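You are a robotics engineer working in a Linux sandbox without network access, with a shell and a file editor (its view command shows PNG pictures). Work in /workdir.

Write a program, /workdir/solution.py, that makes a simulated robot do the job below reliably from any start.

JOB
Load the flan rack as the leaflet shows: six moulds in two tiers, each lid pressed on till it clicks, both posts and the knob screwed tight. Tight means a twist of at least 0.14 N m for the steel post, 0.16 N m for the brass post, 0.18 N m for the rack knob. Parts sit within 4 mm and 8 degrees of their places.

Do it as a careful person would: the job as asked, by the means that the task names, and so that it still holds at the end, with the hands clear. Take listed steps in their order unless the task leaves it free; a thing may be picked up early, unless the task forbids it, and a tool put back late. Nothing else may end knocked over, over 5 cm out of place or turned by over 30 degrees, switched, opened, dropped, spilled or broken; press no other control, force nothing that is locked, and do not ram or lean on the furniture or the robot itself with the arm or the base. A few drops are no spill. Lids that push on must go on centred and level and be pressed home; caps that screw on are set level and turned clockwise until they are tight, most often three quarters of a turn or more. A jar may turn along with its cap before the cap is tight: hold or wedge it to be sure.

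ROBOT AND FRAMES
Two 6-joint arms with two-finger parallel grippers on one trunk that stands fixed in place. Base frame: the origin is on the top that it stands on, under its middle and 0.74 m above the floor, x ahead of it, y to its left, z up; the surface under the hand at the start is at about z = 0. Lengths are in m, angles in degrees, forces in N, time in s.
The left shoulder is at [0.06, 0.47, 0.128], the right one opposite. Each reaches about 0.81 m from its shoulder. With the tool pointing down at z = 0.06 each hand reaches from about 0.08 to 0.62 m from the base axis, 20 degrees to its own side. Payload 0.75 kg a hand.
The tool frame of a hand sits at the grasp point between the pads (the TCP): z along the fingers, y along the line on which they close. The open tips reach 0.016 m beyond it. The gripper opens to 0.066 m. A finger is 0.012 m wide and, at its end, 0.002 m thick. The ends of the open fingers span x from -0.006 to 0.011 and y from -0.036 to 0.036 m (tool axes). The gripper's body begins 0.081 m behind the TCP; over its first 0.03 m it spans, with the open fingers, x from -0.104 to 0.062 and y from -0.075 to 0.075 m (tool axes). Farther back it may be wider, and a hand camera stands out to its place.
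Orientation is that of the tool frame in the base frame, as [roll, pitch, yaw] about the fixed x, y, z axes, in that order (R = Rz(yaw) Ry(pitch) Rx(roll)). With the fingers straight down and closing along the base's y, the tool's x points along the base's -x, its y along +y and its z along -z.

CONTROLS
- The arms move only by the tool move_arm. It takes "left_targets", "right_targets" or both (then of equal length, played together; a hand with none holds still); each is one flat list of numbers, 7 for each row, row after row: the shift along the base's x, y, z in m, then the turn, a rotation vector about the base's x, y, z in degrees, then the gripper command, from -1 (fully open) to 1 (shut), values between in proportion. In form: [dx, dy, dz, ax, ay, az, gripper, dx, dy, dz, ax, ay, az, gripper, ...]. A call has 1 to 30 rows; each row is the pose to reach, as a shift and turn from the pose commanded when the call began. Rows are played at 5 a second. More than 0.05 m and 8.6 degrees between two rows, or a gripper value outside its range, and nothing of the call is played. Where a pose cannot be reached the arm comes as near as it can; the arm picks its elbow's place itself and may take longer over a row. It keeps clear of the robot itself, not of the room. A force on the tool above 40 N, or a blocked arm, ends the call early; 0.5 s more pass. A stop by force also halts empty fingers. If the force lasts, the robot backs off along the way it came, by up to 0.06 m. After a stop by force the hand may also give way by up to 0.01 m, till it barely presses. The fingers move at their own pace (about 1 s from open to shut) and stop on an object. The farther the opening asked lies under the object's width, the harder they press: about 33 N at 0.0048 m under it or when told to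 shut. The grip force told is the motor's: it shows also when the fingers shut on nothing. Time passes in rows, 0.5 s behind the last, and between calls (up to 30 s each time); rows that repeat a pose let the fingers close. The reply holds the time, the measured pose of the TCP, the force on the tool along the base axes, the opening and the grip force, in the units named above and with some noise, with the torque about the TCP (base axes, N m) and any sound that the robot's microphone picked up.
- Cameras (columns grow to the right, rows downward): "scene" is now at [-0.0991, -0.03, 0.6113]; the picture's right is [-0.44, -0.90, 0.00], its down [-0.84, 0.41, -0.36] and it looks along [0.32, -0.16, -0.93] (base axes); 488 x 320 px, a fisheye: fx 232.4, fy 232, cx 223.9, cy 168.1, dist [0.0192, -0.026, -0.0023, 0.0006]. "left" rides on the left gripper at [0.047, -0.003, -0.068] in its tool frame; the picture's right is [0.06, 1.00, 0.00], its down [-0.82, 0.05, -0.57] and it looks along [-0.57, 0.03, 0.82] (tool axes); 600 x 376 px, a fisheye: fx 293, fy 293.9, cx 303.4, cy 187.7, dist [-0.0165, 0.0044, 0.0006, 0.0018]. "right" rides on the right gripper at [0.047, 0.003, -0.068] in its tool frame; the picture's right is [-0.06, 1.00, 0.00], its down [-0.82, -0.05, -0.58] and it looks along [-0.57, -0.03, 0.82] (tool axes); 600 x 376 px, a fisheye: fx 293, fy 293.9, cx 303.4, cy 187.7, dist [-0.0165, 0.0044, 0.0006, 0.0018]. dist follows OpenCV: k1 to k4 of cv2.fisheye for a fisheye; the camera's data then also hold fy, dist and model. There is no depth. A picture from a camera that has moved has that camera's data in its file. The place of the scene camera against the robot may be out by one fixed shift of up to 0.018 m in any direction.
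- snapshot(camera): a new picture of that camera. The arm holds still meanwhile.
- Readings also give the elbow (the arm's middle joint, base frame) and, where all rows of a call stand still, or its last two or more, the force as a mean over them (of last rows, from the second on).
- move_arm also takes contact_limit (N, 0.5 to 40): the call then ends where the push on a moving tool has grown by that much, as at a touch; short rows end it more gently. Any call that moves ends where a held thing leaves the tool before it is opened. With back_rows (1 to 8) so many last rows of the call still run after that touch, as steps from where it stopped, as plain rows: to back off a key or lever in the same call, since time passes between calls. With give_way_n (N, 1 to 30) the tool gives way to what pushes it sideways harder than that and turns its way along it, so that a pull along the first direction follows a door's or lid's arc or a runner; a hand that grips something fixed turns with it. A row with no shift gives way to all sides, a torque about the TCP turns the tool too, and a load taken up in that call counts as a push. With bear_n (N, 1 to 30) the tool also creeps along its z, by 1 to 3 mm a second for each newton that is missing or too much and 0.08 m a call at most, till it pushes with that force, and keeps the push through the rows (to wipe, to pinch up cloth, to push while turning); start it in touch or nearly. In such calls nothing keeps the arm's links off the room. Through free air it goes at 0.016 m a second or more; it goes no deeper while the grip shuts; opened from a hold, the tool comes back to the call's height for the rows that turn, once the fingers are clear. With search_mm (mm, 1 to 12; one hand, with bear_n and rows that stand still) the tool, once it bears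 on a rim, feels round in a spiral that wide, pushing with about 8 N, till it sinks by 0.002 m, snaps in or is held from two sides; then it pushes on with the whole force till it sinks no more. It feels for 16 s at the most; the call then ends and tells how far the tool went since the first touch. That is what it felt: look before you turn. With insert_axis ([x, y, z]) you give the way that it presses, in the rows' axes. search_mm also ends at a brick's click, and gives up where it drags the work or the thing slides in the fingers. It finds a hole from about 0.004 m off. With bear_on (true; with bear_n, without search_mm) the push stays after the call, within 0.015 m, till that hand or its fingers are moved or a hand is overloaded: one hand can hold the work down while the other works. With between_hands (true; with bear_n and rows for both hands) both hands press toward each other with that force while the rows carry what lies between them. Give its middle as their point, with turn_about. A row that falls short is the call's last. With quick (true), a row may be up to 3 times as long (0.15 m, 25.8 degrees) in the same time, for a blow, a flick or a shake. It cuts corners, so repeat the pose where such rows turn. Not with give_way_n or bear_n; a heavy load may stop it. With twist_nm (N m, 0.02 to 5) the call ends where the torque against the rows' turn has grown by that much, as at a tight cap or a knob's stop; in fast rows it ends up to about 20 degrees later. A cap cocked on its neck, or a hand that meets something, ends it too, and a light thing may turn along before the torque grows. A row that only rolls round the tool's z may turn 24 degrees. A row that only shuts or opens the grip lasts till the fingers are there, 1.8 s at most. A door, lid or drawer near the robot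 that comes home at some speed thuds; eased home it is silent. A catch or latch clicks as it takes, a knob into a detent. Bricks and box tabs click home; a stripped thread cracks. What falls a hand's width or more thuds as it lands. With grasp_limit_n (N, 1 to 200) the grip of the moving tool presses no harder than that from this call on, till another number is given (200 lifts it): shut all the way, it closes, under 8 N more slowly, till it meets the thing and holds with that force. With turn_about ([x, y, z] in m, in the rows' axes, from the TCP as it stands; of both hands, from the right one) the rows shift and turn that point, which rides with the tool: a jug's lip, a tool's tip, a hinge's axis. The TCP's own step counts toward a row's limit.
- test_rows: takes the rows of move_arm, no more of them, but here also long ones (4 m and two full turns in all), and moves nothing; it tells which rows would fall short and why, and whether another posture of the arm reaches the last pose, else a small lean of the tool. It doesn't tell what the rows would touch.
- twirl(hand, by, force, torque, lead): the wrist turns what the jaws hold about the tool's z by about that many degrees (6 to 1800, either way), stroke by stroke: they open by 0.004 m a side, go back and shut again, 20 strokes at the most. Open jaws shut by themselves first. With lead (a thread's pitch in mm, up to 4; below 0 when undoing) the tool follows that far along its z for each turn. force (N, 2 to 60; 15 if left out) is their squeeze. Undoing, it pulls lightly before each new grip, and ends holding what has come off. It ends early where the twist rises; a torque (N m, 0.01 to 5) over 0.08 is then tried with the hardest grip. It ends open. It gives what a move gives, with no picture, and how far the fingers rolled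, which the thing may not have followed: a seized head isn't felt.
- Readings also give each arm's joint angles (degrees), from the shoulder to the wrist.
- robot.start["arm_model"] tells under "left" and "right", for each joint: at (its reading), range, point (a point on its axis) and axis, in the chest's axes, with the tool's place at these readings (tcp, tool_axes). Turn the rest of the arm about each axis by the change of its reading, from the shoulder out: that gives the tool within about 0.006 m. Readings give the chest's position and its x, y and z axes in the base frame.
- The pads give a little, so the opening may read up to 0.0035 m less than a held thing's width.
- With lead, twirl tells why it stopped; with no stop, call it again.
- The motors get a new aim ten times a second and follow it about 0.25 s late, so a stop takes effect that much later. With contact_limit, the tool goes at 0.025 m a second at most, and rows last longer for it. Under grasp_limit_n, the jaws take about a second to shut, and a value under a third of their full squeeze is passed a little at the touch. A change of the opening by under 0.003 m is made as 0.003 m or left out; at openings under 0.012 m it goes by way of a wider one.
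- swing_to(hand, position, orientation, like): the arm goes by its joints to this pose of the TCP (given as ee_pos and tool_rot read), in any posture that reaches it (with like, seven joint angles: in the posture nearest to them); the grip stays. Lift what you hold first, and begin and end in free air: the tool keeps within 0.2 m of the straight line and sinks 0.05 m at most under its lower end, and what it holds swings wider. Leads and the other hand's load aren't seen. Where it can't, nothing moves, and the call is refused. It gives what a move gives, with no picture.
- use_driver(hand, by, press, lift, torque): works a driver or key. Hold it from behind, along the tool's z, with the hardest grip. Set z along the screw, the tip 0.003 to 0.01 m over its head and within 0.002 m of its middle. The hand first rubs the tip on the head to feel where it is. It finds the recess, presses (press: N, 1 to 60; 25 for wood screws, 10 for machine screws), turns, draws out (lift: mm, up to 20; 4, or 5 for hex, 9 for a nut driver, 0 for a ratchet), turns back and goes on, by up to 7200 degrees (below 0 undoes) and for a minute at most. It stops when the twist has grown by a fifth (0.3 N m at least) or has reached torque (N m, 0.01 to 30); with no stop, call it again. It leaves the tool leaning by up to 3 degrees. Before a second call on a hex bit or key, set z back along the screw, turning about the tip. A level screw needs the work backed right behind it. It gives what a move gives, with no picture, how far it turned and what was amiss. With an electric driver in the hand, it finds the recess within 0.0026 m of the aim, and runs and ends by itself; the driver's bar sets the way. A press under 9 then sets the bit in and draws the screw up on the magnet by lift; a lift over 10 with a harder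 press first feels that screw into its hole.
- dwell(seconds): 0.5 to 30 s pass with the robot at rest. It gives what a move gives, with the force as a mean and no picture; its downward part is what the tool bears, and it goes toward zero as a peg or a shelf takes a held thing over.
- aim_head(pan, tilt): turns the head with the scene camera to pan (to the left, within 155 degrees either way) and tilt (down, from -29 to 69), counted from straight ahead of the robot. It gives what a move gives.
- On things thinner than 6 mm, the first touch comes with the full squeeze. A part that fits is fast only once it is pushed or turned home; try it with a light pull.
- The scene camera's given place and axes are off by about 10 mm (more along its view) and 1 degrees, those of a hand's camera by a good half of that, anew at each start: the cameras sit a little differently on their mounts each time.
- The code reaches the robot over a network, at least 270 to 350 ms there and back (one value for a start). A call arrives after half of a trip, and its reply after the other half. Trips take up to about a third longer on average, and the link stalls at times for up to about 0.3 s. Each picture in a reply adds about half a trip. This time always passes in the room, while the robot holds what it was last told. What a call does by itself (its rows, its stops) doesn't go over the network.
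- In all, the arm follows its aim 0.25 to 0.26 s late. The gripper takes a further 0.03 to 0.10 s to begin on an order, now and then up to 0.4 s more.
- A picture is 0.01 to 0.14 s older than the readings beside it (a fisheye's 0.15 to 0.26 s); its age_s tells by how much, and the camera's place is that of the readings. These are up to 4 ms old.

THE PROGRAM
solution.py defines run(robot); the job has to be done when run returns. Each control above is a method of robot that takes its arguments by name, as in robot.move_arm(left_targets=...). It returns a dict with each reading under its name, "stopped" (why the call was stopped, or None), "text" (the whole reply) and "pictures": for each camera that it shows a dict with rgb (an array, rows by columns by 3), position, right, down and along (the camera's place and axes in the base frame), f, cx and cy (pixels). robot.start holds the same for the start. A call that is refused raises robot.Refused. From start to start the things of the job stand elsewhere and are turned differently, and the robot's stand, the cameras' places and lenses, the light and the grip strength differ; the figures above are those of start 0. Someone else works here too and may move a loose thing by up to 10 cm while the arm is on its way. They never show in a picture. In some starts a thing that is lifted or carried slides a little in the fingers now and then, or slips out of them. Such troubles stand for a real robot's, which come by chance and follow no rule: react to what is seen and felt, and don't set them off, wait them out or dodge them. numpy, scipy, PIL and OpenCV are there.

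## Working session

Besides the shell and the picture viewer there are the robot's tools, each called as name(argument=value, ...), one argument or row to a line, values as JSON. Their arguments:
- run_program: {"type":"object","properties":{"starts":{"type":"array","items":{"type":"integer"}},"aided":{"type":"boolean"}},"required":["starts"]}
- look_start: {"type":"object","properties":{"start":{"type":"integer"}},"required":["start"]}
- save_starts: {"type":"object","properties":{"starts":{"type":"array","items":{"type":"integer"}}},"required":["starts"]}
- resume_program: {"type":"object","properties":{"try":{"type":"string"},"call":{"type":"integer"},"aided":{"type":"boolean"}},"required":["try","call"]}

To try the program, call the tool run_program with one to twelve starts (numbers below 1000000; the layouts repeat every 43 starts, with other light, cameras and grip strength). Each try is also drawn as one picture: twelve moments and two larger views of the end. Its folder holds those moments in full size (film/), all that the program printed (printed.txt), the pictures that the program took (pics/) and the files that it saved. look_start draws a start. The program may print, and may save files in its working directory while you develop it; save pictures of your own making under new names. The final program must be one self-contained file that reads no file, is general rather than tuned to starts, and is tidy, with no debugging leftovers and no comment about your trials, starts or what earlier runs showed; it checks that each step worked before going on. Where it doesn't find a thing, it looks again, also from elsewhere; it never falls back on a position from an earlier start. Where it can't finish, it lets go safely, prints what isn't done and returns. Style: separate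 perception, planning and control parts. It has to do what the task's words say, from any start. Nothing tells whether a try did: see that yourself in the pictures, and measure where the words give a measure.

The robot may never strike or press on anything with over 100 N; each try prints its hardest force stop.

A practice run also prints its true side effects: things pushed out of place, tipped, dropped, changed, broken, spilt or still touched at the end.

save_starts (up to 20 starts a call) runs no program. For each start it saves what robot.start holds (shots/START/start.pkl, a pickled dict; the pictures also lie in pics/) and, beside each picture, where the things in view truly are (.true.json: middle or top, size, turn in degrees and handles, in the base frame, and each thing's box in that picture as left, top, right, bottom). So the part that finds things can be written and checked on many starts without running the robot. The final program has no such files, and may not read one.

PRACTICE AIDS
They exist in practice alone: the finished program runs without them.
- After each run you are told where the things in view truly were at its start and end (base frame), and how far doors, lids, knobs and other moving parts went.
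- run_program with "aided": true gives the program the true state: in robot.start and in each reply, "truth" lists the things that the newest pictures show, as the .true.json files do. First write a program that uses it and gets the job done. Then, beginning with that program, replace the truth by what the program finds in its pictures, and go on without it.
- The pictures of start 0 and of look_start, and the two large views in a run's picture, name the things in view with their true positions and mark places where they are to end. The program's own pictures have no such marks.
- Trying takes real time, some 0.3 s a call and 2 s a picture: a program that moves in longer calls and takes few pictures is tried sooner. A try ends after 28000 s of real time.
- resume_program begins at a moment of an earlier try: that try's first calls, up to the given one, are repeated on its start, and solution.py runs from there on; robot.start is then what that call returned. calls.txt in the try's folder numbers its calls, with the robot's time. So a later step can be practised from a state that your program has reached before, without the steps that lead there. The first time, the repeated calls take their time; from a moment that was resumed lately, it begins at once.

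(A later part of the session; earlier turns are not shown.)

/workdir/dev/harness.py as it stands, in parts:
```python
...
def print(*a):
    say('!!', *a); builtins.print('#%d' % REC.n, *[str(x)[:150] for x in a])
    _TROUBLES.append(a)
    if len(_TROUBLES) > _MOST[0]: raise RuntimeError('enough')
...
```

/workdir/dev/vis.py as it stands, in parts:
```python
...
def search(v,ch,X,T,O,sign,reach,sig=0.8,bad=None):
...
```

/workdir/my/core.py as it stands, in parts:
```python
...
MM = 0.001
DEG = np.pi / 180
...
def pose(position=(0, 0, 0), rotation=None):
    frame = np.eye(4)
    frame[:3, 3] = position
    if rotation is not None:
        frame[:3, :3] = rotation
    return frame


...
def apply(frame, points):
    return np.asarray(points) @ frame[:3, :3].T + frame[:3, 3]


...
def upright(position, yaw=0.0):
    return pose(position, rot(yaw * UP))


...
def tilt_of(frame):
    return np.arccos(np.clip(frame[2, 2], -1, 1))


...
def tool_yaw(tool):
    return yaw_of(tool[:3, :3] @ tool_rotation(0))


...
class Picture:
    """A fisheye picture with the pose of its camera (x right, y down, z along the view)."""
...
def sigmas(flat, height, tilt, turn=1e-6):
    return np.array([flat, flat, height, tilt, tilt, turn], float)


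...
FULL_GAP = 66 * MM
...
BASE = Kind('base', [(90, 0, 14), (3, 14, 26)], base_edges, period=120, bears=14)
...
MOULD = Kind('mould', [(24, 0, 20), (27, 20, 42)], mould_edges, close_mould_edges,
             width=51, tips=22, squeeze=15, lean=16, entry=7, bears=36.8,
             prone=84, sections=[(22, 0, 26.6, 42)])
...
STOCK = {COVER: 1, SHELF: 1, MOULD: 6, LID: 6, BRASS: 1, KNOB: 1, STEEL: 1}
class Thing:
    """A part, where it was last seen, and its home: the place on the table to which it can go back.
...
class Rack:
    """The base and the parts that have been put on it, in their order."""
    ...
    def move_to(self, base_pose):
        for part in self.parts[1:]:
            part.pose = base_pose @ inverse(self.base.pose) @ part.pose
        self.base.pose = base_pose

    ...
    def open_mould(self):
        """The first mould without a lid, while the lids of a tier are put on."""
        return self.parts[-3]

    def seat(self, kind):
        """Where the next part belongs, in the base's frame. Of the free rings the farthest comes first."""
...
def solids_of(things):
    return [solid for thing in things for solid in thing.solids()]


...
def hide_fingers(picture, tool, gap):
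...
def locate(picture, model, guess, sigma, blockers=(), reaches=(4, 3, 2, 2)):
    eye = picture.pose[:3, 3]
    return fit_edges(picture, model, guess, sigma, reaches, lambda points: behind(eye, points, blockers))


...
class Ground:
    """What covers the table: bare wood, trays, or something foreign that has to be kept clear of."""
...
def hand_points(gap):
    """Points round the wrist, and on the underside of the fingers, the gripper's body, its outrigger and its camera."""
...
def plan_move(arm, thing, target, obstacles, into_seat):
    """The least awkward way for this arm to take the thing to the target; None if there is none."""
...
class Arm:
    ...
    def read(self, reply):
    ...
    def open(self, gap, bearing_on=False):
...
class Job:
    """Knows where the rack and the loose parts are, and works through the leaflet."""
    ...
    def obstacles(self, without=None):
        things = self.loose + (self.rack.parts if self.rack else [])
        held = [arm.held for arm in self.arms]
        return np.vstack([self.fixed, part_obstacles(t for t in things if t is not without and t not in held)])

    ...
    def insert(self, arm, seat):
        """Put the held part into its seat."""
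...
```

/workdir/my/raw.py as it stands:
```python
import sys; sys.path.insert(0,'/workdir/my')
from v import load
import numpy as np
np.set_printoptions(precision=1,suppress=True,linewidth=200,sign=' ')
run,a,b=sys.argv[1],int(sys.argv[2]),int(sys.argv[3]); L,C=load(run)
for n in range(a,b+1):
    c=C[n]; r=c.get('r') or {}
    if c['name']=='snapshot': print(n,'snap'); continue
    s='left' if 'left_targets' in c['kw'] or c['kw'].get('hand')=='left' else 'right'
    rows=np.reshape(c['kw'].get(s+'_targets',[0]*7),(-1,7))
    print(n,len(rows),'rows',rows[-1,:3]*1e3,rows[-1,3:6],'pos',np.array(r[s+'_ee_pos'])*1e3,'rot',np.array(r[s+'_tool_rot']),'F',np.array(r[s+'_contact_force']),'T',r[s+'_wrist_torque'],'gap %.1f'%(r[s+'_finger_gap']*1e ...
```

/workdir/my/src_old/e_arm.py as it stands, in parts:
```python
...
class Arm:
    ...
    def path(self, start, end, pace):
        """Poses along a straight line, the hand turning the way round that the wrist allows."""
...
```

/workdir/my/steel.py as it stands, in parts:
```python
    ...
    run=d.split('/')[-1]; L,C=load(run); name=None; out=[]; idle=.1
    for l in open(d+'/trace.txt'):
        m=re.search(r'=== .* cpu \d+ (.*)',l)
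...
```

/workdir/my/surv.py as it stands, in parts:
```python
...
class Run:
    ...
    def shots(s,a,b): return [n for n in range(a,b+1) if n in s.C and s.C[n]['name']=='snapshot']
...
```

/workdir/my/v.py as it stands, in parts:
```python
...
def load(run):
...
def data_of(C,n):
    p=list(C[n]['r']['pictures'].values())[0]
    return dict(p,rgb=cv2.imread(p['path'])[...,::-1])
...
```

```bash
cd /workdir && python my/raw.py 029_start44 676 692; cat my/replay.py; python my/tight.py 029
```

```text
676 6 rows [ 2.5 -2.1 32.1] [-1.  -1.2 -0.3] pos [ 466.9   95.6   67.4] rot [ 179.8    8.7  151.7] F [ 2.1 -2.1 -5.5] T [-0.07, -0.1, 0.05] gap 51.6 
677 17 rows [-209.  -162.3   64.1] [  1.6   2.1 -25.7] pos [265.4 -69.4 148.9] rot [-179.5    8.   126.5] F [-0.3  0.3  0.9] T [0.1, 0.03, 0.06] gap 51.0 
678 snap
679 5 rows [  5.8   0.3 -10.3] [ 1.5  1.3  0.4] pos [264.9 -70.5 137.6] rot [-179.6    6.   126.5] F [-2.9  4.3 -0.5] T [0.13, 0.0, 0.08] gap 51.0 
680 2 rows [-0.4 -0.5  4.2] [-0.4 -0.8  0.2] pos [265.3 -70.2 140.8] rot [-179.7    6.   126.5] F [-7.4 17.6 -4.9] T [-0.09, 0.03, 0.03] gap 51.0 
681 2 rows [ 1.  -0.6  0.2] [-0.2 -0.3  0. ] pos [268.3 -71.3 135.7] rot [ 179.8    6.4  126.6] F [ 2.1 -8.5  0.9] T [0.13, 0.01, 0.07] gap 51.0 
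682 2 rows [-2.   0.6 -0.3] [ 0.2  0.6 -0.1] pos [266.1 -71.2 133.1] rot [-179.8    5.9  126.6] F [-0.3  0.3 -2.4] T [-0.07, -0.09, 0.01] gap 51.0 
683 2 rows [ 0.3  0.6 -0.1] [ 0.2 -0.1  0. ] pos [265.3 -70.1 130.2] rot [-179.9    5.4  126.5] F [ 1.2 -2.9 -2. ] T [-0.09, -0.03, 0.05] gap 51.0 
684 2 rows [ 1.5 -1.6  0.3] [-0.5 -0.4  0. ] pos [266.6 -71.1 134.5] rot [-179.9    6.1  126.6] F [-4.2 11.3 -5.4] T [-0.12, 0.04, 0.07] gap 51.0 
685 2 rows [-1.1  1.4 -0.3] [ 0.4  0.3 -0. ] pos [266.4 -70.3 130.1] rot [-180.     5.7  126.6] F [ 0.9 -1.1 -2.1] T [-0.09, 0.01, 0.0] gap 51.0 
686 4 rows [  0.4  -1.  -17.2] [ 1.4  0.5 -0. ] pos [266.8 -71.3 127.2] rot [ 179.9    5.4  126.6] F [-2.3  6.4  0.1] T [0.06, -0.02, 0.03] gap 51.0 
687 3 rows [ 0.  -0.  -6.7] [ 0.6  0.2 -0. ] pos [266.5 -71.1 125.9] rot [ 179.9    5.4  126.5] F [ 0.8 -2.3  8.2] T [0.12, 0.16, -0.02] gap 50.7 
688 3 rows [-0.   0.  -4.1] [ 0.4  0.1  0. ] pos [266.5 -71.1 125.5] rot [ 179.8    5.1  126.5] F [-5.9 14.   3.5] T [-0.08, -0.01, 0.01] gap 50.7 
689 1 rows [-0.   0.7 13.9] [-0.9 -0.4  0. ] pos [266.3 -71.5 125.5] rot [ 179.8    4.9  126.5] F [  3.  -10.8   4.2] T [0.19, -0.08, 0.1] gap 50.4 
690 2 rows [ 0.  0.  0.] [ 0.  0.  0.] pos [266.9 -71.  119.1] rot [ 179.6    4.6  126.5] F [  6.4 -15.4   3.6] T [0.05, 0.13, 0.0] gap 65.4 
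691 8 rows [-3.3 10.7 48.5] [-0.3 -0.3 -0.2] pos [263.9 -61.5 168.9] rot [ 179.4    4.5  126.4] F [-1.2  5.1 -3.2] T [-0.12, 0.0, 0.01] gap 65.4 
692 23 rows [  92.1  480.8   62.1] [  2.8   4.1  47.8] pos [ 354.2  418.4  243. ] rot [ 179.4    1.   174.1] F [-6.5 -0.4 -4.7] T [-0.05, -0.07, 0.06] gap 65.4 
import sys; sys.path.insert(0,'/workdir/my')
from v import *
import core
from core import *
np.set_printoptions(precision=1,suppress=True,linewidth=200,sign=' ')
class Replay:
    Refused=type('Refused',(Exception,),{})
    def __init__(s,run):
        s.L,s.C=load(run); s.start=s.L[0]['r']; s.n=0
    def __getattr__(s,name):
        def call(**kw):
            s.n+=1; c=s.C[s.n]; assert c['name']==name,(s.n,name)
            r=c['r']
            return dict(r,pictures={kw['camera']:data_of(s.C,s.n)}) if name=='snapshot' else r
        return call
if __name__=='__main__':
    R=Replay(sys.argv[1]); job=Job(R); ims=[]
    for a in job.arms: a.relax()
    inner=core.sight_plate
    def sp(p,kind,near):
        f=inner(p,kind,near); pl=likeliest_place(p,kind,near,.07); print(R.n,kind.name,'near',near/MM,'likeliest',None if pl is None else pl/MM,'fit',f.pose[:3,3]/MM,'tilt %.1f sup %.2f'%(tilt_of(f.pose)/DEG,f.support))
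        if kind is SHELF:
            P=np.vstack([apply(f.pose,e.points) for e in SHELF.edges(apply(inverse(f.pose),p.pose[:3,3]))]); ims.append(draw(p.rgb,[p.project(P)],'%d %.2f'%(R.n,f.support),.7))
        return f
    core.sight_plate=sp
    try: job.prepare()
    except Trouble as t: print(t)
    sheet(ims[:6],3)
029_start44
  steel N40 20/-1 20/9 4/15 4/16 4/15 4/17 4/22 4/24 | steel  shelf 0 cover 0 base 0
  steel N50 10/10 4/20 4/25 2/24 1/25 | steel  shelf 0 cover 0 base 0
  brass N40 20/0 20/21 1/18 1/21 1/24 | steel 0 shelf 0 cover 0 base 0
  knob  N20 20/5 20/16 4/19 4/22 1/21 1/16 2/20 3/24 | steel -5 shelf -6 cover -16 base 0
  knob  N25 4/26 1/25 1/32 | steel -1 shelf -2 cover -3 base 0
029_start45
  steel N40 20/5 20/21 3/21 1/15 | steel  shelf 0 cover 0 base 0
  steel N50 10/16 4/20 4/29 1/11 4/16 4/17 4/9 | steel  shelf 0 cover 0 base 0
  brass N40 20/7 3/11 | steel 0 shelf 0 cover 0 base 0
  brass N40 10/19 1/19 1/17 3/22 1/19 1/20 1/18 | steel -1 shelf -1 cover 0 base 0
  knob  N20 20/6 20/20 1/18 2/24 1/23 | steel 0 shelf 0 cover -9 base 0
029_start46
029_start49
029_start52
  steel N40 20/4 20/19 4/24 3/23 1/22 2/27 1/25 | steel  shelf 0 cover 0 base 0
  steel N50 10/18 4/24 3/20 2/12 4/15 4/18 4/28 | steel  shelf 0 cover 0 base 0
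  brass N40 20/3 20/22 1/23 1/19 | steel 0 shelf -1 cover 0 base 0
  knob  N20 20/1 20/14 4/19 4/20 1/18 2/22 1/19 1/19 | steel 0 shelf -1 cover -9 base 0
  knob  N25 4/26 1/24 1/26 | steel -2 shelf -2 cover -4 base 0
029_start55
  steel N40 20/0 20/11 4/18 4/22 4/16 4/29 1/21 1/27 | steel  shelf 0 cover 0 base 0
  steel N50 10/24 1/21 1/20 4/23 2/17 3/24 3/26 | steel  shelf 0 cover 0 base 0
  brass N40 20/2 20/19 2/20 1/23 | steel 0 shelf 0 cover 0 base 0
  knob  N20 20/3 20/21 1/20 1/17 2/22 1/20 1/24 | steel 0 shelf -1 cover -10 base 0
```

```bash
cd /workdir && cat my/v.py; cat my/dry.py; grep -h -B0 "left the tool" runs/0*/trace.txt | grep '!!' | wc -l; for f in runs/0*/trace.txt; do grep -H "!! Trouble" $f | cut -c1-150; done | grep -E "runs/0(1[5-9]|2)" | sed 's/runs\///; s/\/trace.txt//' | awk '{k=$0; sub(/^[^ ]* /,"",k); c[k]++} END{for(k in c) print c[k], k}' | sort -rn | head -30
```

```text
"""v.py RUN shots [cols zoom [x0,y0,x1,y1]] : pictures (turned upright) with the fitted edges."""
import os,sys,pickle,cv2,numpy as np
sys.path.insert(0,'/workdir/my')
def load(run):
    out=[]
    with open('/workdir/runs/%s/log.pkl'%run,'rb') as f:
        while True:
            try: x=pickle.load(f)
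            except Exception: break
            out.append(x)
    files = sorted((f for f in os.listdir('/workdir/runs/%s/pics' % run) if f.endswith('.png') and not f.startswith('000')), key=lambda f: int(f.split('_')[0]))
    shots = [p for x in out if x['kind'] == 'call' for p in ((x.get('r') or {}).get('pictures') or {}).values() if 'path' not in p]
    for p, f in zip(shots[::-1], files[::-1]): p['path'] = '/workdir/runs/%s/pics/%s' % (run, f)
    return out,{l['n']:l for l in out if l['kind']=='call'}
def data_of(C,n):
    p=list(C[n]['r']['pictures'].values())[0]
    return dict(p,rgb=cv2.imread(p['path'])[...,::-1])
def sheet(ims,cols,out='/workdir/my/a.png'):
    h=max(i.shape[0] for i in ims); w=max(i.shape[1] for i in ims)
    ims=[cv2.copyMakeBorder(i,0,h-i.shape[0],0,w-i.shape[1],0) for i in ims]
    while len(ims)%cols: ims.append(0*ims[0])
    cv2.imwrite(out,np.vstack([np.hstack(ims[i:i+cols]) for i in range(0,len(ims),cols)]))
def draw(rgb,sets,label,zoom,box=None):
    x0,y0,x1,y1=box or (0,0,rgb.shape[1],rgb.shape[0])
    im=cv2.resize(np.ascontiguousarray(rgb[y0:y1,x0:x1,::-1]).astype(np.float32),None,fx=zoom,fy=zoom,interpolation=cv2.INTER_CUBIC).clip(0,255)
    im=(255*(im/255)**.8).astype(np.uint8)
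    for px,col in zip(sets,[(255,255,0),(255,0,255),(0,255,0),(0,255,255)]*9):
        for u in (px-[x0,y0]+.5)*zoom-.5: cv2.circle(im,tuple(u.round().astype(int).clip(-9999,9999).tolist()),1,col,-1)
    im=np.ascontiguousarray(im[::-1,::-1]); cv2.putText(im,label,(4,16),0,.55,(0,255,255),2); return im
if __name__=='__main__':
    a=sys.argv; ims=[]; zoom=float(a[4]) if len(a)>4 else 1.1; box=tuple(map(int,a[5].split(','))) if len(a)>5 else None; logs={}
    for item in a[2].split(','):
        run,n=(a[1]+item.split(':')[0],item.split(':')[1]) if ':' in item else (a[1],item)
        bare=n.endswith('b'); n=int(n.rstrip('b'))
        if run not in logs: logs[run]=load(run)
        L,C=logs[run]; F=[] if bare else [l for l in L if l['kind']=='fit' and l['shot']==n]
        ims.append(draw(data_of(C,n)['rgb'],[l['pixels'] for l in F],item+' '+' '.join('%.2f'%l['fit'][1] for l in F),zoom,box))
    sheet(ims,int(a[3]) if len(a)>3 else 3)
"""Dry run of planning and control against an ideal robot; perception returns its guess."""
import sys,time,pickle; sys.path.insert(0,'/workdir/my')
import core
from core import *
np.set_printoptions(precision=0,suppress=True,linewidth=200)
S=pickle.load(open('/workdir/my/stock.pkl','rb'))
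KINDS={k.name:k for k in STOCK}
core.sight=lambda p,k,g,*a,**kw: Fit(g,1,99,None)
core.sight_held=lambda p,k,t,h: Fit(t@h,1,99,None)
core.sight_rack=lambda p,r,*a,**kw: Fit(r.base.pose,1,99,None)
core.likeliest_place=lambda *a: None; core.search_fallen=lambda *a: Fit(None,0,0,None)
core.locate=lambda p,e,g,*a: Fit(g,1,99,None)
Arm.wind=lambda s,*a: [1,1,1]
Arm.grips=lambda s,k: s.grip>.99
Arm.look=lambda s: None
T=[0]
def send(s,steps,aim,**o):
    T[0]+=len(steps)*.2+.9
    last=np.zeros(6)
    for st in steps:
        d=step_between(nudged(np.eye(4),last),nudged(np.eye(4),st)); last=st
        if np.linalg.norm(d[:3])>.05 or (np.linalg.norm(d[3:])>8.6*DEG and np.linalg.norm(d[:3])>1e-9): print('ROW',d[:3]/MM,d[3:]/DEG)
    assert len(steps)<=30
    s.aim=aim; lag=s.lag(); s.q=s.q+np.sign(lag)*np.maximum(abs(lag)-s.FRICTION,0)
    s.gap=max(FULL_GAP*(1-s.grip)/2,W[0]); s.squeeze=30; s.twist=.5 if s.aim[5]*s.kin.spin>0 and len(s.idle_twists)%15==0 else 0
    pass
Arm.send=send
Arm.clicked=lambda s: True
Job.sink=lambda s,arm,kind,tool: arm.move(raised(tool,kind.rest),5*MM)
W=[0]
class R:
    class Refused(Exception): pass
def go(s,verbose):
    R.start=pickle.load(open('/workdir/shots/%d/start.pkl'%s,'rb')); job=Job(R); T[0]=0
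    b,g,L=S[s]; job.rack=Rack(Thing(BASE,b)); job.ground=Ground.__new__(Ground); job.ground.__dict__=g
    job.loose=[Thing(KINDS[n],p.copy()) for n,p in L]; job.fixed=ground_obstacles(job.ground)
    for a in job.arms:
        a.aim_known=True; a.move(park_pose(a.kin))
    ch=job.choose; log=[]
    def choose(k,t):
        m,sp=ch(k,t); W[0]=k.width
        log.append('%s%s%s%.0f/%.0f'%(k.name[:2],m.arm.side[0].upper(),'*' if sp is not None else '',tilt_of(-m.grasp)/DEG,m.cost)); return m,sp
    job.choose=choose; t0=time.process_time()
    try:
        while job.undone(): job.step()
    except Trouble as e:
        log.append('TROUBLE %s'%e)
        if verbose: raise
    print(s,'cpu %.0f t %.0f'%(time.process_time()-t0,T[0]),' '.join(log),flush=True)
if __name__=='__main__':
    for s in (map(int,sys.argv[1:]) if sys.argv[1:] else S): go(s,len(sys.argv)==2)
12
10 !! Trouble: the steel post is not where it was seen.
10 !! Trouble: test drop.
9 !! Trouble: the knob does not show on its stud.
6 !! Trouble: there is no way past the things on the table.
6 !! Trouble: the right arm cannot reach there.
5 !! Trouble: the mould is not where it was seen.
5 !! Trouble: the fingers do not get round the mould.
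5 !! Trouble: the cover is not where it was seen.
5 !! Trouble: no mould is in view.
4 !! Trouble: the left arm cannot reach there.
4 !! Trouble: no steel post is in view.
3 !! Trouble: the right arm was stopped: stopped in row 6 (right hand): the held thing left the tool; the commanded pose
2 !! Trouble: the right arm was stopped: stopped in row 6 (right hand): the held thing left the tool; the commanded pose 
1 !! Trouble: the steel post is out of reach.
1 !! Trouble: the shelf is not where it was seen.
1 !! Trouble: the shelf does not show well enough.
1 !! Trouble: the shelf does not go into its seat.
1 !! Trouble: the right arm was stopped: stopped in row 7 (right hand): the held thing left the tool; the commanded pose 
1 !! Trouble: the right arm was stopped: stopped in row 5 (right hand): the held thing left the tool; the commanded pose
1 !! Trouble: the right arm was stopped: stopped in row 2 (right hand): the force on the tool passed its limit at 40 N (
1 !! Trouble: the right arm was stopped: stopped in row 1 (right hand): the held thing left the tool; the commanded pose 
1 !! Trouble: the mould that is to get its lid does not show.
1 !! Trouble: the lid is not where it was seen.
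1 !! Trouble: the left arm was stopped: stopped in row 5 (left hand): the held thing left the tool; the commanded pose is
1 !! Trouble: the left arm was stopped: stopped in row 12 (left hand): the held thing left the tool; the commanded pose 
1 !! Trouble: the left arm was stopped: stopped in row 10 (left hand): the held thing left the tool; the commanded pose 
1 !! Trouble: the brass post is not where it was seen.
1 !! Trouble: no knob is in view.
1 !! Trouble: neither hand can set the steel post right.
1 !! Trouble: neither hand can bring the steel post to its place.
```

```bash
cd /workdir && python my/tight.py 025; python my/tight.py 022; grep -l crack runs/*/trace.txt | head
```

```text
025_start43
  steel N40 20/0 20/17 4/20 | steel  shelf 0 cover 0 base 0
  steel N40 10/18 4/13 4/20 4/21 3/21 2/18 4/16 | steel  shelf 0 cover 0 base 0
  steel N50 10/19 4/15 4/18 4/21 4/23 1/20 2/18 | steel  shelf 0 cover 0 base 0
  brass N40 20/1 20/13 3/19 | steel 0 shelf 0 cover 0 base 0
  brass N40 10/16 4/23 1/21 1/21 | steel 0 shelf -1 cover 0 base 0
  knob  N20 20/4 20/17 4/23 1/23 | steel -1 shelf -1 cover -7 base -1
025_start48
  steel N40 20/1 20/10 4/20 4/19 4/24 3/28 1/26 | steel  shelf 0 cover 0 base 0
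  steel N50 10/27 1/25 1/29 | steel  shelf 0 cover 0 base 0
  brass N40 20/-4 20/20 1/25 1/25 | steel 0 shelf -1 cover 0 base 0
  knob  N20 20/2 20/18 4/24 1/25 | steel 0 shelf 0 cover -7 base 0
025_start50
  steel N40 60/-1 60/13 4/14 4/20 4/18 4/23 3/30 | steel  shelf 0 cover 0 base 0
  steel N50 10/17 4/22 4/22 2/18 4/11 4/14 4/27 | steel  shelf 0 cover 0 base 0
  brass N40 20/4 20/15 4/23 | steel -1 shelf 0 cover 0 base 0
  brass N40 10/16 4/12 4/16 4/21 3/17 2/20 3/16 | steel -1 shelf -2 cover 0 base 0
  knob  N20 20/2 20/8 4/6 4/13 4/14 4/15 4/22 2/20 | steel 0 shelf 0 cover -4 base 0
  knob  N25 10/25 1/20 1/24 | steel -4 shelf -4 cover -8 base 0
025_start54
  steel N40 20/7 4/12 4/17 4/15 4/23 4/15 3/14 | steel  shelf 0 cover 0 base 0
  steel N50 10/13 4/21 4/20 4/14 4/12 4/23 4/20 | steel  shelf 0 cover 0 base 0
  brass N40 60/2 24/8 | steel 0 shelf -1 cover 0 base 0
  brass N40 20/-1 20/20 1/20 1/21 1/17 | steel 0 shelf 0 cover 0 base 0
  knob  N20 20/5 20/18 3/23 1/17 1/23 | steel 0 shelf 0 cover -8 base 0
025_start59
  steel N40 20/5 20/16 4/21 | steel  shelf 0 cover 0 base 0
  steel N40 10/14 4/19 4/27 2/26 1/16 3/17 4/17 | steel  shelf 0 cover 0 base 0
  steel N50 10/10 4/14 4/21 4/18 4/17 4/18 4/23 | steel  shelf 0 cover 0 base 0
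  brass N40 20/1 20/16 4/22 | steel 0 shelf 0 cover 0 base 0
  brass N40 10/16 4/16 4/24 2/26 | steel 0 shelf 0 cover 0 base 0
  knob  N20 20/2 20/18 3/19 3/23 1/21 1/22 | steel 0 shelf -1 cover -8 base 0
025_start61
  steel N40 20/0 20/9 4/11 4/17 4/24 4/22 2/23 2/19 | steel  shelf 0 cover 0 base 0
  steel N50 10/26 1/20 1/19 4/12 4/18 4/20 4/25 | steel  shelf 0 cover 0 base 0
  brass N40 20/0 20/18 3/22 1/24 | steel 0 shelf 0 cover 0 base 0
  knob  N20 20/6 20/20 1/25 1/27 | steel 0 shelf 0 cover -12 base 0
022_start10
  steel N40 20/2 20/19 4/17 | steel  shelf 0 cover 0 base 0
  steel N40 10/24 1/25 1/18 | steel  shelf 0 cover 0 base 0
  steel N50 10/20 4/21 4/23 1/15 4/14 4/24 1/16 | steel  shelf 0 cover 0 base 0
  brass N40 20/-1 20/11 4/15 | steel 0 shelf -1 cover 0 base 0
  brass N40 10/24 1/23 1/19 | steel 0 shelf 0 cover 0 base 0
  knob  N20 20/6 20/18 4/29 1/20 | steel 0 shelf -1 cover -8 base 0
022_start15
  steel N40 20/-4 20/13 4/12 4/18 4/25 1/19 4/20 3/27 | steel  shelf 0 cover 0 base 0
  steel N50 10/17 4/25 1/27 | steel  shelf 0 cover 0 base 0
  brass N40 20/-1 20/20 4/18 | steel 0 shelf 0 cover 0 base 0
  brass N40 10/18 4/24 1/19 4/13 4/18 4/19 4/22 | steel 0 shelf -1 cover 0 base 0
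  knob  N20 20/3 20/19 4/21 4/23 1/23 | steel -1 shelf -2 cover -10 base 0
022_start17
  steel N40 20/1 20/13 4/15 4/19 4/22 1/20 4/23 | steel  shelf 0 cover 0 base 0
  steel N50 10/20 4/18 4/12 4/14 4/23 1/22 1/19 | steel  shelf 0 cover 0 base 0
  brass N40 20/-2 20/10 4/18 | steel 0 shelf -1 cover 0 base 0
  brass N40 10/18 4/11 4/12 4/16 4/22 1/18 4/16 | steel -1 shelf -1 cover 0 base 0
  brass N50 10/20 4/17 4/13 4/21 4/23 1/23 | steel 0 shelf 0 cover 0 base 0
  knob  N20 20/2 20/17 4/27 1/18 4/18 4/26 1/22 | steel -4 shelf -6 cover -13 base 0
022_start18
022_start19
  steel N40 20/-2 20/-4 20/1 20/15 4/18 4/17 4/25 1/21 2/29 | steel  shelf 0 cover 0 base 0
  steel N50 10/14 4/21 4/18 4/10 4/22 1/13 4/20 | steel  shelf 0 cover 0 base 0
  brass N40 20/1 20/22 1/18 2/21 | steel 0 shelf 0 cover 0 base 0
  knob  N20 20/-1 20/20 4/20 4/26 | steel -1 shelf 0 cover -9 base 0
022_start4
  steel N40 20/5 20/12 4/9 4/17 4/21 4/15 4/17 4/18 | steel  shelf 0 cover 0 base 0
  steel N50 10/29 1/25 1/20 | steel  shelf 0 cover 0 base 0
  brass N40 20/2 20/15 4/19 | steel 0 shelf -1 cover 0 base 0
  brass N40 10/23 1/22 1/21 | steel -1 shelf -1 cover 0 base 0
  knob  N20 20/4 20/21 4/23 1/17 4/24 1/23 1/24 | steel -1 shelf -2 cover -11 base 0
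```

```bash
cd /workdir && python my/v.py 029_start 55:920,55:920b,46:319,46:367 2 1.2
```

```text
(no output)
```

View /workdir/my/a.png

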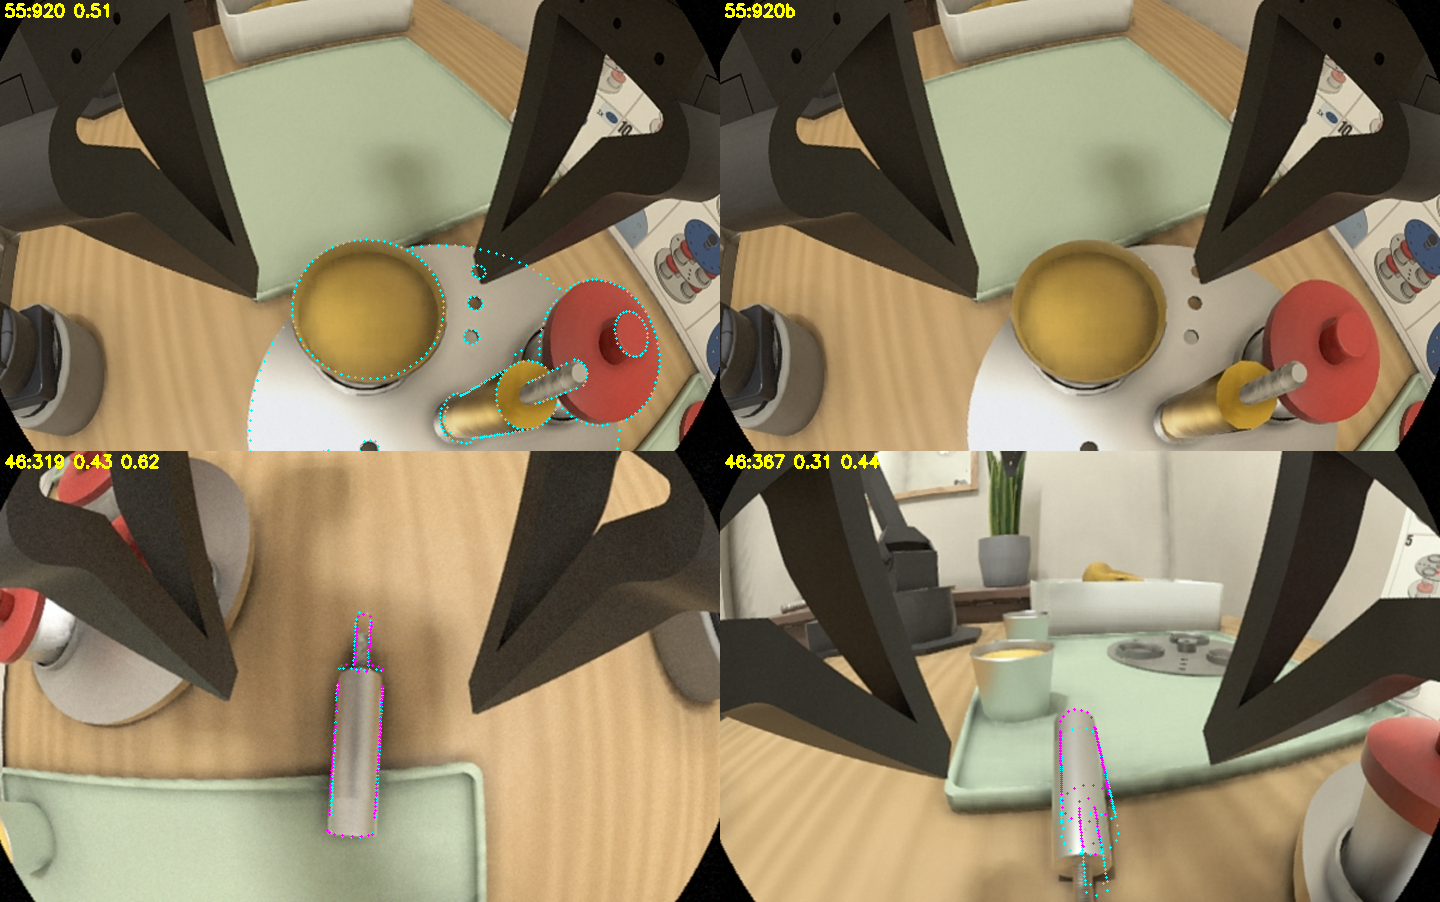

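```bash
cd /workdir && cat src/b_picture.py; sed -n 1,60p src/a_geometry.py
```

```text
# ======================================================================================
# Perception: pictures and edge fitting
# ======================================================================================
Edges = namedtuple('Edges', 'points along outward channel sign strength')
Fit = namedtuple('Fit', 'pose support matches spread')


class Picture:
    """A fisheye picture with the pose of its camera (x right, y down, z along the view)."""

    def __init__(self, data, camera=None, joints=None, gap=None):
        self.camera, self.joints, self.gap = camera, joints, gap
        self.rgb = data['rgb'].astype(np.float32)
        self.focal = np.array([data['f'], data.get('fy', data['f'])])
        self.centre = np.array([data['cx'], data['cy']])
        self.dist = np.array(data['dist'], float)
        axes = np.array([data['right'], data['down'], data['along']], float).T
        self.pose = pose(data['position'], Rotation.from_matrix(axes).as_matrix())
        self.channels = {}
        self.hidden = np.zeros(self.rgb.shape[:2], np.float32)

    def pixels(self, points):
        """Pixels of points given in the camera's frame."""
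        radius = np.maximum(np.hypot(points[..., 0], points[..., 1]), 1e-9)
        angle = np.arctan2(radius, points[..., 2])
        bent = angle * (1 + angle ** 2 * np.polyval(self.dist[::-1], np.minimum(angle, 1.4) ** 2))
        return points[..., :2] * (bent / radius)[..., None] * self.focal + self.centre

    def project(self, points):
        return self.pixels(apply(inverse(self.pose), points))

    def channel(self, name):
        if name not in self.channels:
            red, green, blue = self.rgb.transpose(2, 0, 1)
            total = red + green + blue + 30
            self.channels[name] = {
                'colour': lambda: self.rgb,
                'light': lambda: total / 300,
                'shade': lambda: np.log(total),
                'red': lambda: 3 * (red - green) / total,
                'yellow': lambda: (6 * green - red - 5 * blue) / total,
                'warm': lambda: 3 * (red - blue) / total,
                'lively': lambda: self.channel('shade') + self.channel('yellow'),
            }[name]()
        return self.channels[name]

    def softened(self, name):
        if (name, 'soft') not in self.channels:
            self.channels[name, 'soft'] = cv2.GaussianBlur(self.channel(name), (0, 0), 1.1)
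        return self.channels[name, 'soft']

    def sample(self, image, pixels):
        grid = pixels.reshape(-1, pixels.shape[-2], 2).astype(np.float32)
        values = cv2.remap(image, grid[..., 0], grid[..., 1], cv2.INTER_LINEAR,
                           borderMode=cv2.BORDER_REPLICATE)
        return values.reshape(pixels.shape[:-1] + image.shape[2:])

    def shows(self, pixels):
        """Which pixels lie inside the lens's image and are not behind the fingers."""
        height, width = self.hidden.shape
        inside = np.all((pixels > 3) & (pixels < [width - 4, height - 4]), axis=-1)
        inside &= np.linalg.norm((pixels - self.centre) / self.focal, axis=-1) < 1.04
        return inside & (self.sample(self.hidden, pixels) < 0.01)

    def find_edges(self, frame, edges, reach):
        """Search across each model edge; gives the pixels found, their normals and masks."""
        local = inverse(self.pose) @ frame
        at = self.pixels(apply(local, edges.points))
        along = self.pixels(apply(local, edges.points + 1e-4 * edges.along)) - at
        along /= np.linalg.norm(along, axis=1)[:, None] + 1e-12
        normal = along[:, ::-1] * [1, -1]
        outward = self.pixels(apply(local, edges.points + 1e-4 * edges.outward)) - at
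        normal *= np.where((outward * normal).sum(1) < 0, -1, 1)[:, None]
        offsets = np.arange(-reach - 2, reach + 2.01, 0.5)
        grid = at[:, None] + offsets[None, :, None] * normal[:, None]
        image = self.channel(edges.channel)
        profile = sum(self.sample(image, grid + side * along[:, None])
                      for side in (-1.5, -0.5, 0.5, 1.5)) / 4
        slope = 2 * gaussian_filter1d(profile, 1.6, axis=1, order=1, mode='nearest')
        if edges.channel == 'colour':
            slope = np.linalg.norm(slope, axis=2) / (profile.mean((1, 2))[:, None] + 10)
        slope = slope * edges.sign if edges.sign else np.abs(slope)
        merit = slope * np.exp(-0.5 * (offsets / (1.2 * reach)) ** 2)
        best = merit[:, 4:-4].argmax(1) + 4
        before, peak, after = (slope[np.arange(len(at)), best + k] for k in (-1, 0, 1))
        fine = np.clip(0.5 * (before - after) / (before - 2 * peak + after - 1e-12), -0.5, 0.5)
        found = at + (offsets[best] + 0.5 * fine)[:, None] * normal
        visible = self.shows(at)
        good = (peak >= np.maximum(before, after)) & (peak > edges.strength)
        return found, normal, visible & good & self.shows(found), visible


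def circle_edges(radius, height, channel, sign, strength, count=72, centre=(0, 0)):
    outward = heading(np.arange(count) * 2 * np.pi / count)
    points = radius * outward + [centre[0], centre[1], height]
    return Edges(points, np.cross(UP, outward), outward, channel, sign, strength)


def line_edges(start, end, outward, channel, sign, strength, count=12, margin=0.1):
    start, end = np.array(start, float), np.array(end, float)
    points = start + np.linspace(margin, 1 - margin, count)[:, None] * (end - start)
    along = np.tile((end - start) / np.linalg.norm(end - start), (count, 1))
    return Edges(points, along, np.tile(outward, (count, 1)), channel, sign, strength)


def only(edges, keep):
    return edges._replace(points=edges.points[keep], along=edges.along[keep],
                          outward=edges.outward[keep])


def facing(edges, eye):
    """How squarely each edge's outward side faces the eye, seen from above (tangent of the angle)."""
    sight = eye - edges.points
    return (sight * edges.outward).sum(1) / np.maximum(np.abs(sight[:, 2]), 1e-6)


def fit_edges(picture, model, guess, sigma, reaches, covered=None):
    """Fit a pose so that the model's edges lie on those in the picture.

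    model(eye) lists the edges seen from a point in the model's frame; sigma is how far the
    pose may lie from the guess; covered(points) tells which points other parts hide.
    """
    step, to_camera = np.zeros(6), inverse(picture.pose)
    for reach in reaches:
        frame = nudged(guess, step)
        matches, visible = [], 0
        for edges in model(apply(inverse(frame), picture.pose[:3, 3])):
            if covered is not None and len(edges.points):
                edges = only(edges, ~covered(apply(frame, edges.points)))
            if len(edges.points):
                found, normal, good, shown = picture.find_edges(frame, edges, reach)
                matches.append(np.hstack([edges.points, found, normal])[good])
                visible += shown.sum()
        if sum(map(len, matches)) < 8:
            return Fit(guess, 0.0, 0, sigma)
        points, found, normal = np.split(np.vstack(matches), [3, 5], axis=1)

        def misses(change):
            seen = picture.pixels(apply(to_camera @ nudged(guess, change), points))
            return ((seen - found) * normal).sum(1)

        for scale in np.maximum(reach * np.array([0.6, 0.35, 0.2, 0.12, 0.12]), 0.35):
            miss = misses(step)
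            slopes = np.array([misses(step + 1e-6 * unit) - miss for unit in np.eye(6)]).T / 1e-6
            weight = 1 / (1 + (miss / scale) ** 2) / max(scale, 0.6) ** 2
            information = slopes.T @ (slopes * weight[:, None])
            step = step - np.linalg.solve(information + np.diag(sigma ** -2.0),
                                          slopes.T @ (weight * miss) + step / sigma ** 2)
    close = (np.abs(misses(step)) < 0.9).sum()
    spread = np.sqrt(np.diag(np.linalg.inv(information + np.diag(sigma ** -2.0))))
    return Fit(nudged(guess, step), close / max(visible, 1), close, spread)


def sigmas(flat, height, tilt, turn=1e-6):
    return np.array([flat, flat, height, tilt, tilt, turn], float)
"""Load the flan rack: two tiers of three lidded moulds, two posts, shelf, cover and knob.

The file has five parts: geometry, perception, planning, control and the job itself.
Poses are 4 x 4 matrices in the robot's base frame; lengths are in m, angles in rad.
"""
from collections import namedtuple
from functools import partial
from itertools import product

import cv2
import numpy as np
from scipy.ndimage import gaussian_filter1d, maximum_filter1d
from scipy.optimize import least_squares
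from scipy.spatial.transform import Rotation

# ======================================================================================
# Geometry
# ======================================================================================
MM = 0.001
DEG = np.pi / 180
UP = np.array([0.0, 0.0, 1.0])


class Trouble(Exception):
    """A step did not work."""


def rot(vector):
    return cv2.Rodrigues(np.array(vector, float))[0]


def rotvec(matrix):
    return Rotation.from_matrix(matrix).as_rotvec()


def pose(position=(0, 0, 0), rotation=None):
    frame = np.eye(4)
    frame[:3, 3] = position
    if rotation is not None:
        frame[:3, :3] = rotation
    return frame


def inverse(frame):
    return pose(-frame[:3, :3].T @ frame[:3, 3], frame[:3, :3].T)


def apply(frame, points):
    return np.asarray(points) @ frame[:3, :3].T + frame[:3, 3]


def nudged(frame, step):
    """The frame shifted by step[:3] and turned about its own origin by step[3:]."""
    return pose(frame[:3, 3] + step[:3], rot(step[3:]) @ frame[:3, :3])


def step_between(start, end):
    return np.r_[end[:3, 3] - start[:3, 3], rotvec(end[:3, :3] @ start[:3, :3].T)]
```

```bash
cd /workdir && cat > my/prev.py <<'E'
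"""Support of the open mould's fit in the preview pictures."""
import sys,glob,re; sys.path.insert(0,'/workdir/my')
from v import *
import core
from core import *
np.set_printoptions(precision=1,suppress=True,linewidth=200,sign=' ')
KINDS={k.name:k for k in list(STOCK)+[BASE]}
def cases(run):
    L,C=load(run); T=open('/workdir/runs/%s/trace.txt'%run).read().split('\n'); shots=[]
    for i,l in enumerate(T):
        if '===' in l and 'put on a lid' in l:
            m=[re.search(r'sight_rack rack shot (\d+)',x) for x in T[i+1:i+4]]
            m=[x for x in m if x]
            if m and 'spot None' in T[i+1]: shots.append(int(m[0].group(1)))
    for n in shots:
        f=[l for l in L if l['kind']=='fit' and l['shot']==n and 'rack' in l['name']][0]
        p=Picture(data_of(C,n),*f['hand']); p.pose=f['cam']; hide_fingers(p,f['tool'],p.gap)
        parts=[Thing(KINDS[k],P) for k,P in f['parts']]; rack=Rack(parts[0]); rack.parts=parts; rack.move_to(f['fit'][0])
        yield n,p,rack
if __name__=='__main__':
    out=[]
    for run in sorted(glob.glob('/workdir/runs/02[259]_start*')):
        run=run.split('/')[-1]
        for n,p,rack in cases(run):
            m=rack.open_mould(); others=solids_of(t for t in rack.parts if t is not m)
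            F=[locate(p,e,m.pose,sigmas(2*MM,.3*MM,.1*DEG),others,(8,4,3,2,2)) for e in (MOULD.edges,MOULD.held_edges)]
            out.append([F[0].support,F[1].support,*(F[1].pose-F[0].pose)[:2,3]/MM,*(F[0].pose-m.pose)[:2,3]/MM])
            if min(out[-1][:2])<.5 or np.hypot(*out[-1][2:4])>.7: print(run,n,np.array(out[-1])*[100,100,1,1,1,1])
    out=np.array(out); print(len(out)); print(np.percentile(out*[100,100,1,1,1,1],[0,5,25,50,75,100],axis=0))
E
python my/prev.py
```

```text
022_start10 719 [65.3 46.6 -0.1  0.  -0.5 -0.6]
022_start15 207 [81.9 47.3 -0.  -0.4 -0.  -0. ]
022_start15 239 [75.  45.3 -0.1 -0.2 -0.2 -0.1]
022_start15 776 [65.3 44.8  0.1 -0.2  0.2 -0.1]
022_start17 159 [52.8 39.8  0.1 -0.2 -0.2 -0.2]
022_start17 195 [65.3 48.1 -0.2 -0.1 -0.1 -0.3]
022_start17 222 [54.2 42.4 -0.  -0.2 -0.3 -0.1]
022_start17 804 [54.2 45.   0.3 -0.5 -0.4  0.3]
022_start19 216 [58.3 43.5  0.1 -0.4 -0.1 -0. ]
022_start19 277 [72.2 42.4 -0.1 -0.3 -0.1 -0. ]
022_start19 306 [70.8 41.2  0.1 -0.3 -0.3  0. ]
022_start19 784 [69.4 38.  -0.1  0.  -0.4 -0.4]
022_start19 809 [63.9 45.5  0.4 -0.4 -0.3  0.1]
022_start4 176 [47.2 56.6  0.  -0.1 -0.1 -0.1]
022_start4 245 [65.3 49.6 -0.  -0.3 -0.1 -0.1]
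022_start4 821 [68.1 48.9 -0.1 -0.2 -0.   0. ]
022_start4 884 [51.4 47.6 -0.2 -0.6 -0.4 -0.3]
025_start43 169 [70.8 40.6 -0.   0.  -0.1 -0.1]
025_start43 766 [63.9 45.   0.7 -0.4 -0.9 -0. ]
025_start43 802 [63.9 45.  -0.1 -0.1 -0.2 -0.4]
025_start43 827 [65.3 47.2  0.  -0.1  0.  -0.1]
025_start48 202 [88.9 48.9 -0.1 -0.1 -0.   0. ]
025_start48 658 [63.9 46.3  0.  -0.2 -0.4 -0.3]
025_start50 206 [65.3 44.3 -0.1 -0.3 -0.3 -0. ]
025_start50 734 [52.8 42.   1.  -0.2 -1.2 -0. ]
025_start50 760 [48.6 53.  -0.2 -0.4  0.2 -0.7]
025_start50 787 [48.6 44.5  0.1 -0.3  0.1 -0. ]
025_start54 172 [59.7 49.2 -0.2 -0.1 -0.6 -0.2]
025_start54 722 [48.6 41.7 -0.1  0.  -0.6  0.1]
025_start54 765 [54.2 37.9 -0.1 -0.1  0.5 -0.6]
025_start59 152 [69.4 45.9  0.5 -0.6 -0.3  0.3]
025_start59 215 [65.3 47.  -0.  -0.2 -0.6 -0.1]
025_start59 786 [65.3 41.9  0.4 -0.4  0.  -0.2]
025_start61 199 [61.1 49.3  0.1 -0.2 -0.2 -0.1]
029_start44 153 [47.2 57.  -0.   0.  -0.1 -0.2]
029_start44 183 [77.8 47.8 -0.1 -0.2 -0.1 -0.1]
029_start44 845 [72.2 49.3 -0.  -0.2 -0.1 -0.1]
029_start44 905 [61.1 33.6  0.3 -0.5  0.1 -0.3]
029_start45 710 [52.8 33.6 -0.2  0.  -0.7  0.1]
029_start45 742 [47.2 43.   0.3 -0.3 -0.8  0.6]
029_start52 240 [41.7 47.4 -0.5 -0.3  0.1 -0.4]
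029_start55 895 [54.2 40.  -0.1  0.  -1.1 -0.3]
029_start55 920 [26.4 35.3  0.3 -0.3 -0.1 -0.4]
94
[[26.4 33.6 -0.5 -0.6 -1.2 -0.9]
 [48.1 39.2 -0.2 -0.5 -0.8 -0.6]
 [58.3 45.6 -0.1 -0.3 -0.3 -0.3]
 [65.3 51.1 -0.  -0.2 -0.1 -0.1]
 [70.8 55.2  0.1 -0.1 -0.  -0. ]
 [88.9 70.3  1.   0.4  0.5  0.6]]
```

```bash
cd /workdir && cat > my/st.py <<'E'
"""Load a saved state of a run into a Job (no robot)."""
import sys,gzip,pickle; sys.path.insert(0,'/workdir/my')
import core
from core import *
np.set_printoptions(precision=1,suppress=True,linewidth=200,sign=' ')
class R:
    class Refused(Exception): pass
class U(pickle.Unpickler):
    def persistent_load(s,i): return R if i[0]=='robot' else next(k for k in list(STOCK)+[BASE] if k.name==i[1])
def state(run,n):
    import cv2
    r=pickle.load(open('/workdir/runs/%s/log.pkl'%run,'rb'))['r']; R.start=r
    job=Job(R); d=U(gzip.open('/workdir/runs/%s/state_%d.pkl'%(run,n))).load()
    things=[Thing(t['kind'],t['pose']) for t in d['things']]
    for t,x in zip(things,d['things']): t.__dict__.update(x)
    job.loose,parts=things[:d['nloose']],things[d['nloose']:]
    job.rack=Rack(parts[0]); job.rack.parts,job.rack.level=parts,d['level']
    job.ground=Ground.__new__(Ground); job.ground.__dict__.update(d['ground']); job.__dict__.update(d['rest'])
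    for a,x in zip(job.arms,d['arms']): a.__dict__.update(x)
    return job
def text(m): return '%s lean %.0f yaw %.0f cost %.0f'%(m.arm.side[0],tilt_of(-m.grasp)/DEG,tool_yaw(m.thing.pose@m.grasp)/DEG,m.cost) if m else '-'
E
cat > my/trunk.py <<'E'
from st import *
job=state('029_start49',151)
t=[t for t in job.loose if t.staged][0]; seat=job.rack.base.pose@job.rack.seat(MOULD)
for p in [(93,26),(85,0),(100,0),(110,0),(80,50),(60,70),(30,90),(0,95),(-40,90),(80,-50),(30,-90)]:
    t.pose=upright([p[0]*MM,p[1]*MM,0]); s=''
    for a in job.arms:
        m=plan_move(a,t,seat,job.obstacles(t),True); m2=plan_move(a,t,upright([.15,.05,0]),job.obstacles(t),False); s+=' | %s ; %s'%(text(m),text(m2))
        for x in (m,m2):
            if x:
                tool=t.pose@x.grasp; P=apply(tool,hand_points(FULL_GAP)); s+=' [%.0f]'%(np.hypot(*P[:,:2].T).min()/MM)
    print(p,s)
E
cd my && python trunk.py
```

```text
(93, 26)  | l lean 16 yaw -30 cost 183 ; l lean 16 yaw -30 cost 156 [59] [59] | r lean 16 yaw 60 cost 137 ; r lean 16 yaw 60 cost 139 [59] [59]
(85, 0)  | l lean 16 yaw 0 cost 509 ; l lean 16 yaw 0 cost 482 [48] [48] | r lean 16 yaw 0 cost 482 ; r lean 16 yaw 0 cost 485 [48] [48]
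(100, 0)  | l lean 16 yaw 0 cost 126 ; l lean 16 yaw 0 cost 99 [63] [63] | r lean 16 yaw 0 cost 99 ; r lean 16 yaw 0 cost 102 [63] [63]
(110, 0)  | l lean 16 yaw -40 cost 92 ; l lean 12 yaw -40 cost 51 [71] [67] | r lean 12 yaw 40 cost 51 ; r lean 12 yaw 40 cost 51 [67] [67]
(80, 50)  | l lean 16 yaw -10 cost 230 ; l lean 16 yaw -10 cost 203 [56] [56] | r lean 16 yaw 30 cost 194 ; r lean 16 yaw 30 cost 197 [57] [57]
(60, 70)  | l lean 16 yaw 50 cost 285 ; l lean 16 yaw 50 cost 259 [55] [55] | r lean 16 yaw 10 cost 282 ; r lean 16 yaw 10 cost 285 [53] [53]
(30, 90)  | l lean 16 yaw 30 cost 232 ; l lean 16 yaw 30 cost 205 [57] [57] | - ; -
(0, 95)  | l lean 16 yaw 130 cost 243 ; l lean 16 yaw 130 cost 216 [56] [56] | - ; -
(-40, 90)  | l lean 16 yaw 120 cost 165 ; l lean 16 yaw 120 cost 138 [61] [61] | - ; -
(80, -50)  | l lean 16 yaw -30 cost 221 ; l lean 16 yaw -30 cost 194 [57] [57] | r lean 16 yaw 10 cost 203 ; r lean 16 yaw 10 cost 206 [56] [56]
(30, -90)  | - ; - | r lean 16 yaw -30 cost 205 ; r lean 16 yaw -30 cost 207 [57] [57]
```

```bash
cd /workdir && grep -h "robot's body" runs/*/trace.txt runs/*/printed.txt | head; ls runs/029_start49/film runs/029_start49/pics | head -30
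```

```text
#808      > move_arm right hand out of reach, approached as far as the arm can: row 6 (row 6: the arm would meet the robot's body; short by 0.012 m and 0.0 degrees)
#812      > move_arm right hand out of reach, approached as far as the arm can: row 2 (row 2: the arm would meet the robot's body; short by 0.005 m and 0.0 degrees)
#813      > move_arm right hand out of reach, approached as far as the arm can: row 1 (row 1: the arm would meet the robot's body; short by 0.009 m and 1.0 degrees)
#814      > move_arm right hand out of reach, approached as far as the arm can: row 1 (row 1: the arm would meet the robot's body; short by 0.012 m and 1.0 degrees)
#851      > move_arm right hand out of reach, approached as far as the arm can: row 6 (row 6: the arm would meet the robot's body; short by 0.011 m and 1.0 degrees)
#431      > move_arm left hand out of reach, approached as far as the arm can: row 11 (row 11: the arm would meet the robot's body; short by 0.003 m and 0.0 degrees)
#994      > move_arm right hand out of reach, approached as far as the arm can: row 6 (row 6: the arm would meet the robot's body; short by 0.013 m and 1.0 degrees)
runs/029_start49/film:
00_0s.png
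01_18s.png
02_44s.png
03_63s.png
04_89s.png
05_113s.png
06_141s.png
07_184s.png
08_220s.png
09_260s.png
10_308s.png
11_348s.png

runs/029_start49/pics:
000_left.json
000_left.png
000_right.json
000_right.png
000_scene.json
000_scene.png
006_left.json
006_left.png
009_left.json
009_left.png
012_left.json
012_left.png
014_left.json
014_left.png
017_left.json
```

```bash
cd /workdir && ls runs/029_start49/pics | tail -4; python - <<'E'
import cv2,numpy as np
a=cv2.imread('/workdir/runs/029_start49/film/11_348s.png'); print(a.shape)
import glob
f=sorted(glob.glob('/workdir/runs/029_start49/pics/*.png'))[-1]; b=cv2.imread(f)[::-1,::-1]
a=cv2.resize(a,None,fx=376/a.shape[0],fy=376/a.shape[0]); cv2.imwrite('/workdir/my/a.png',cv2.resize(np.hstack([a,b]),None,fx=1.2,fy=1.2))
E
```

```text
185_right.json
185_right.png
188_right.json
188_right.png
(400, 640, 3)
```

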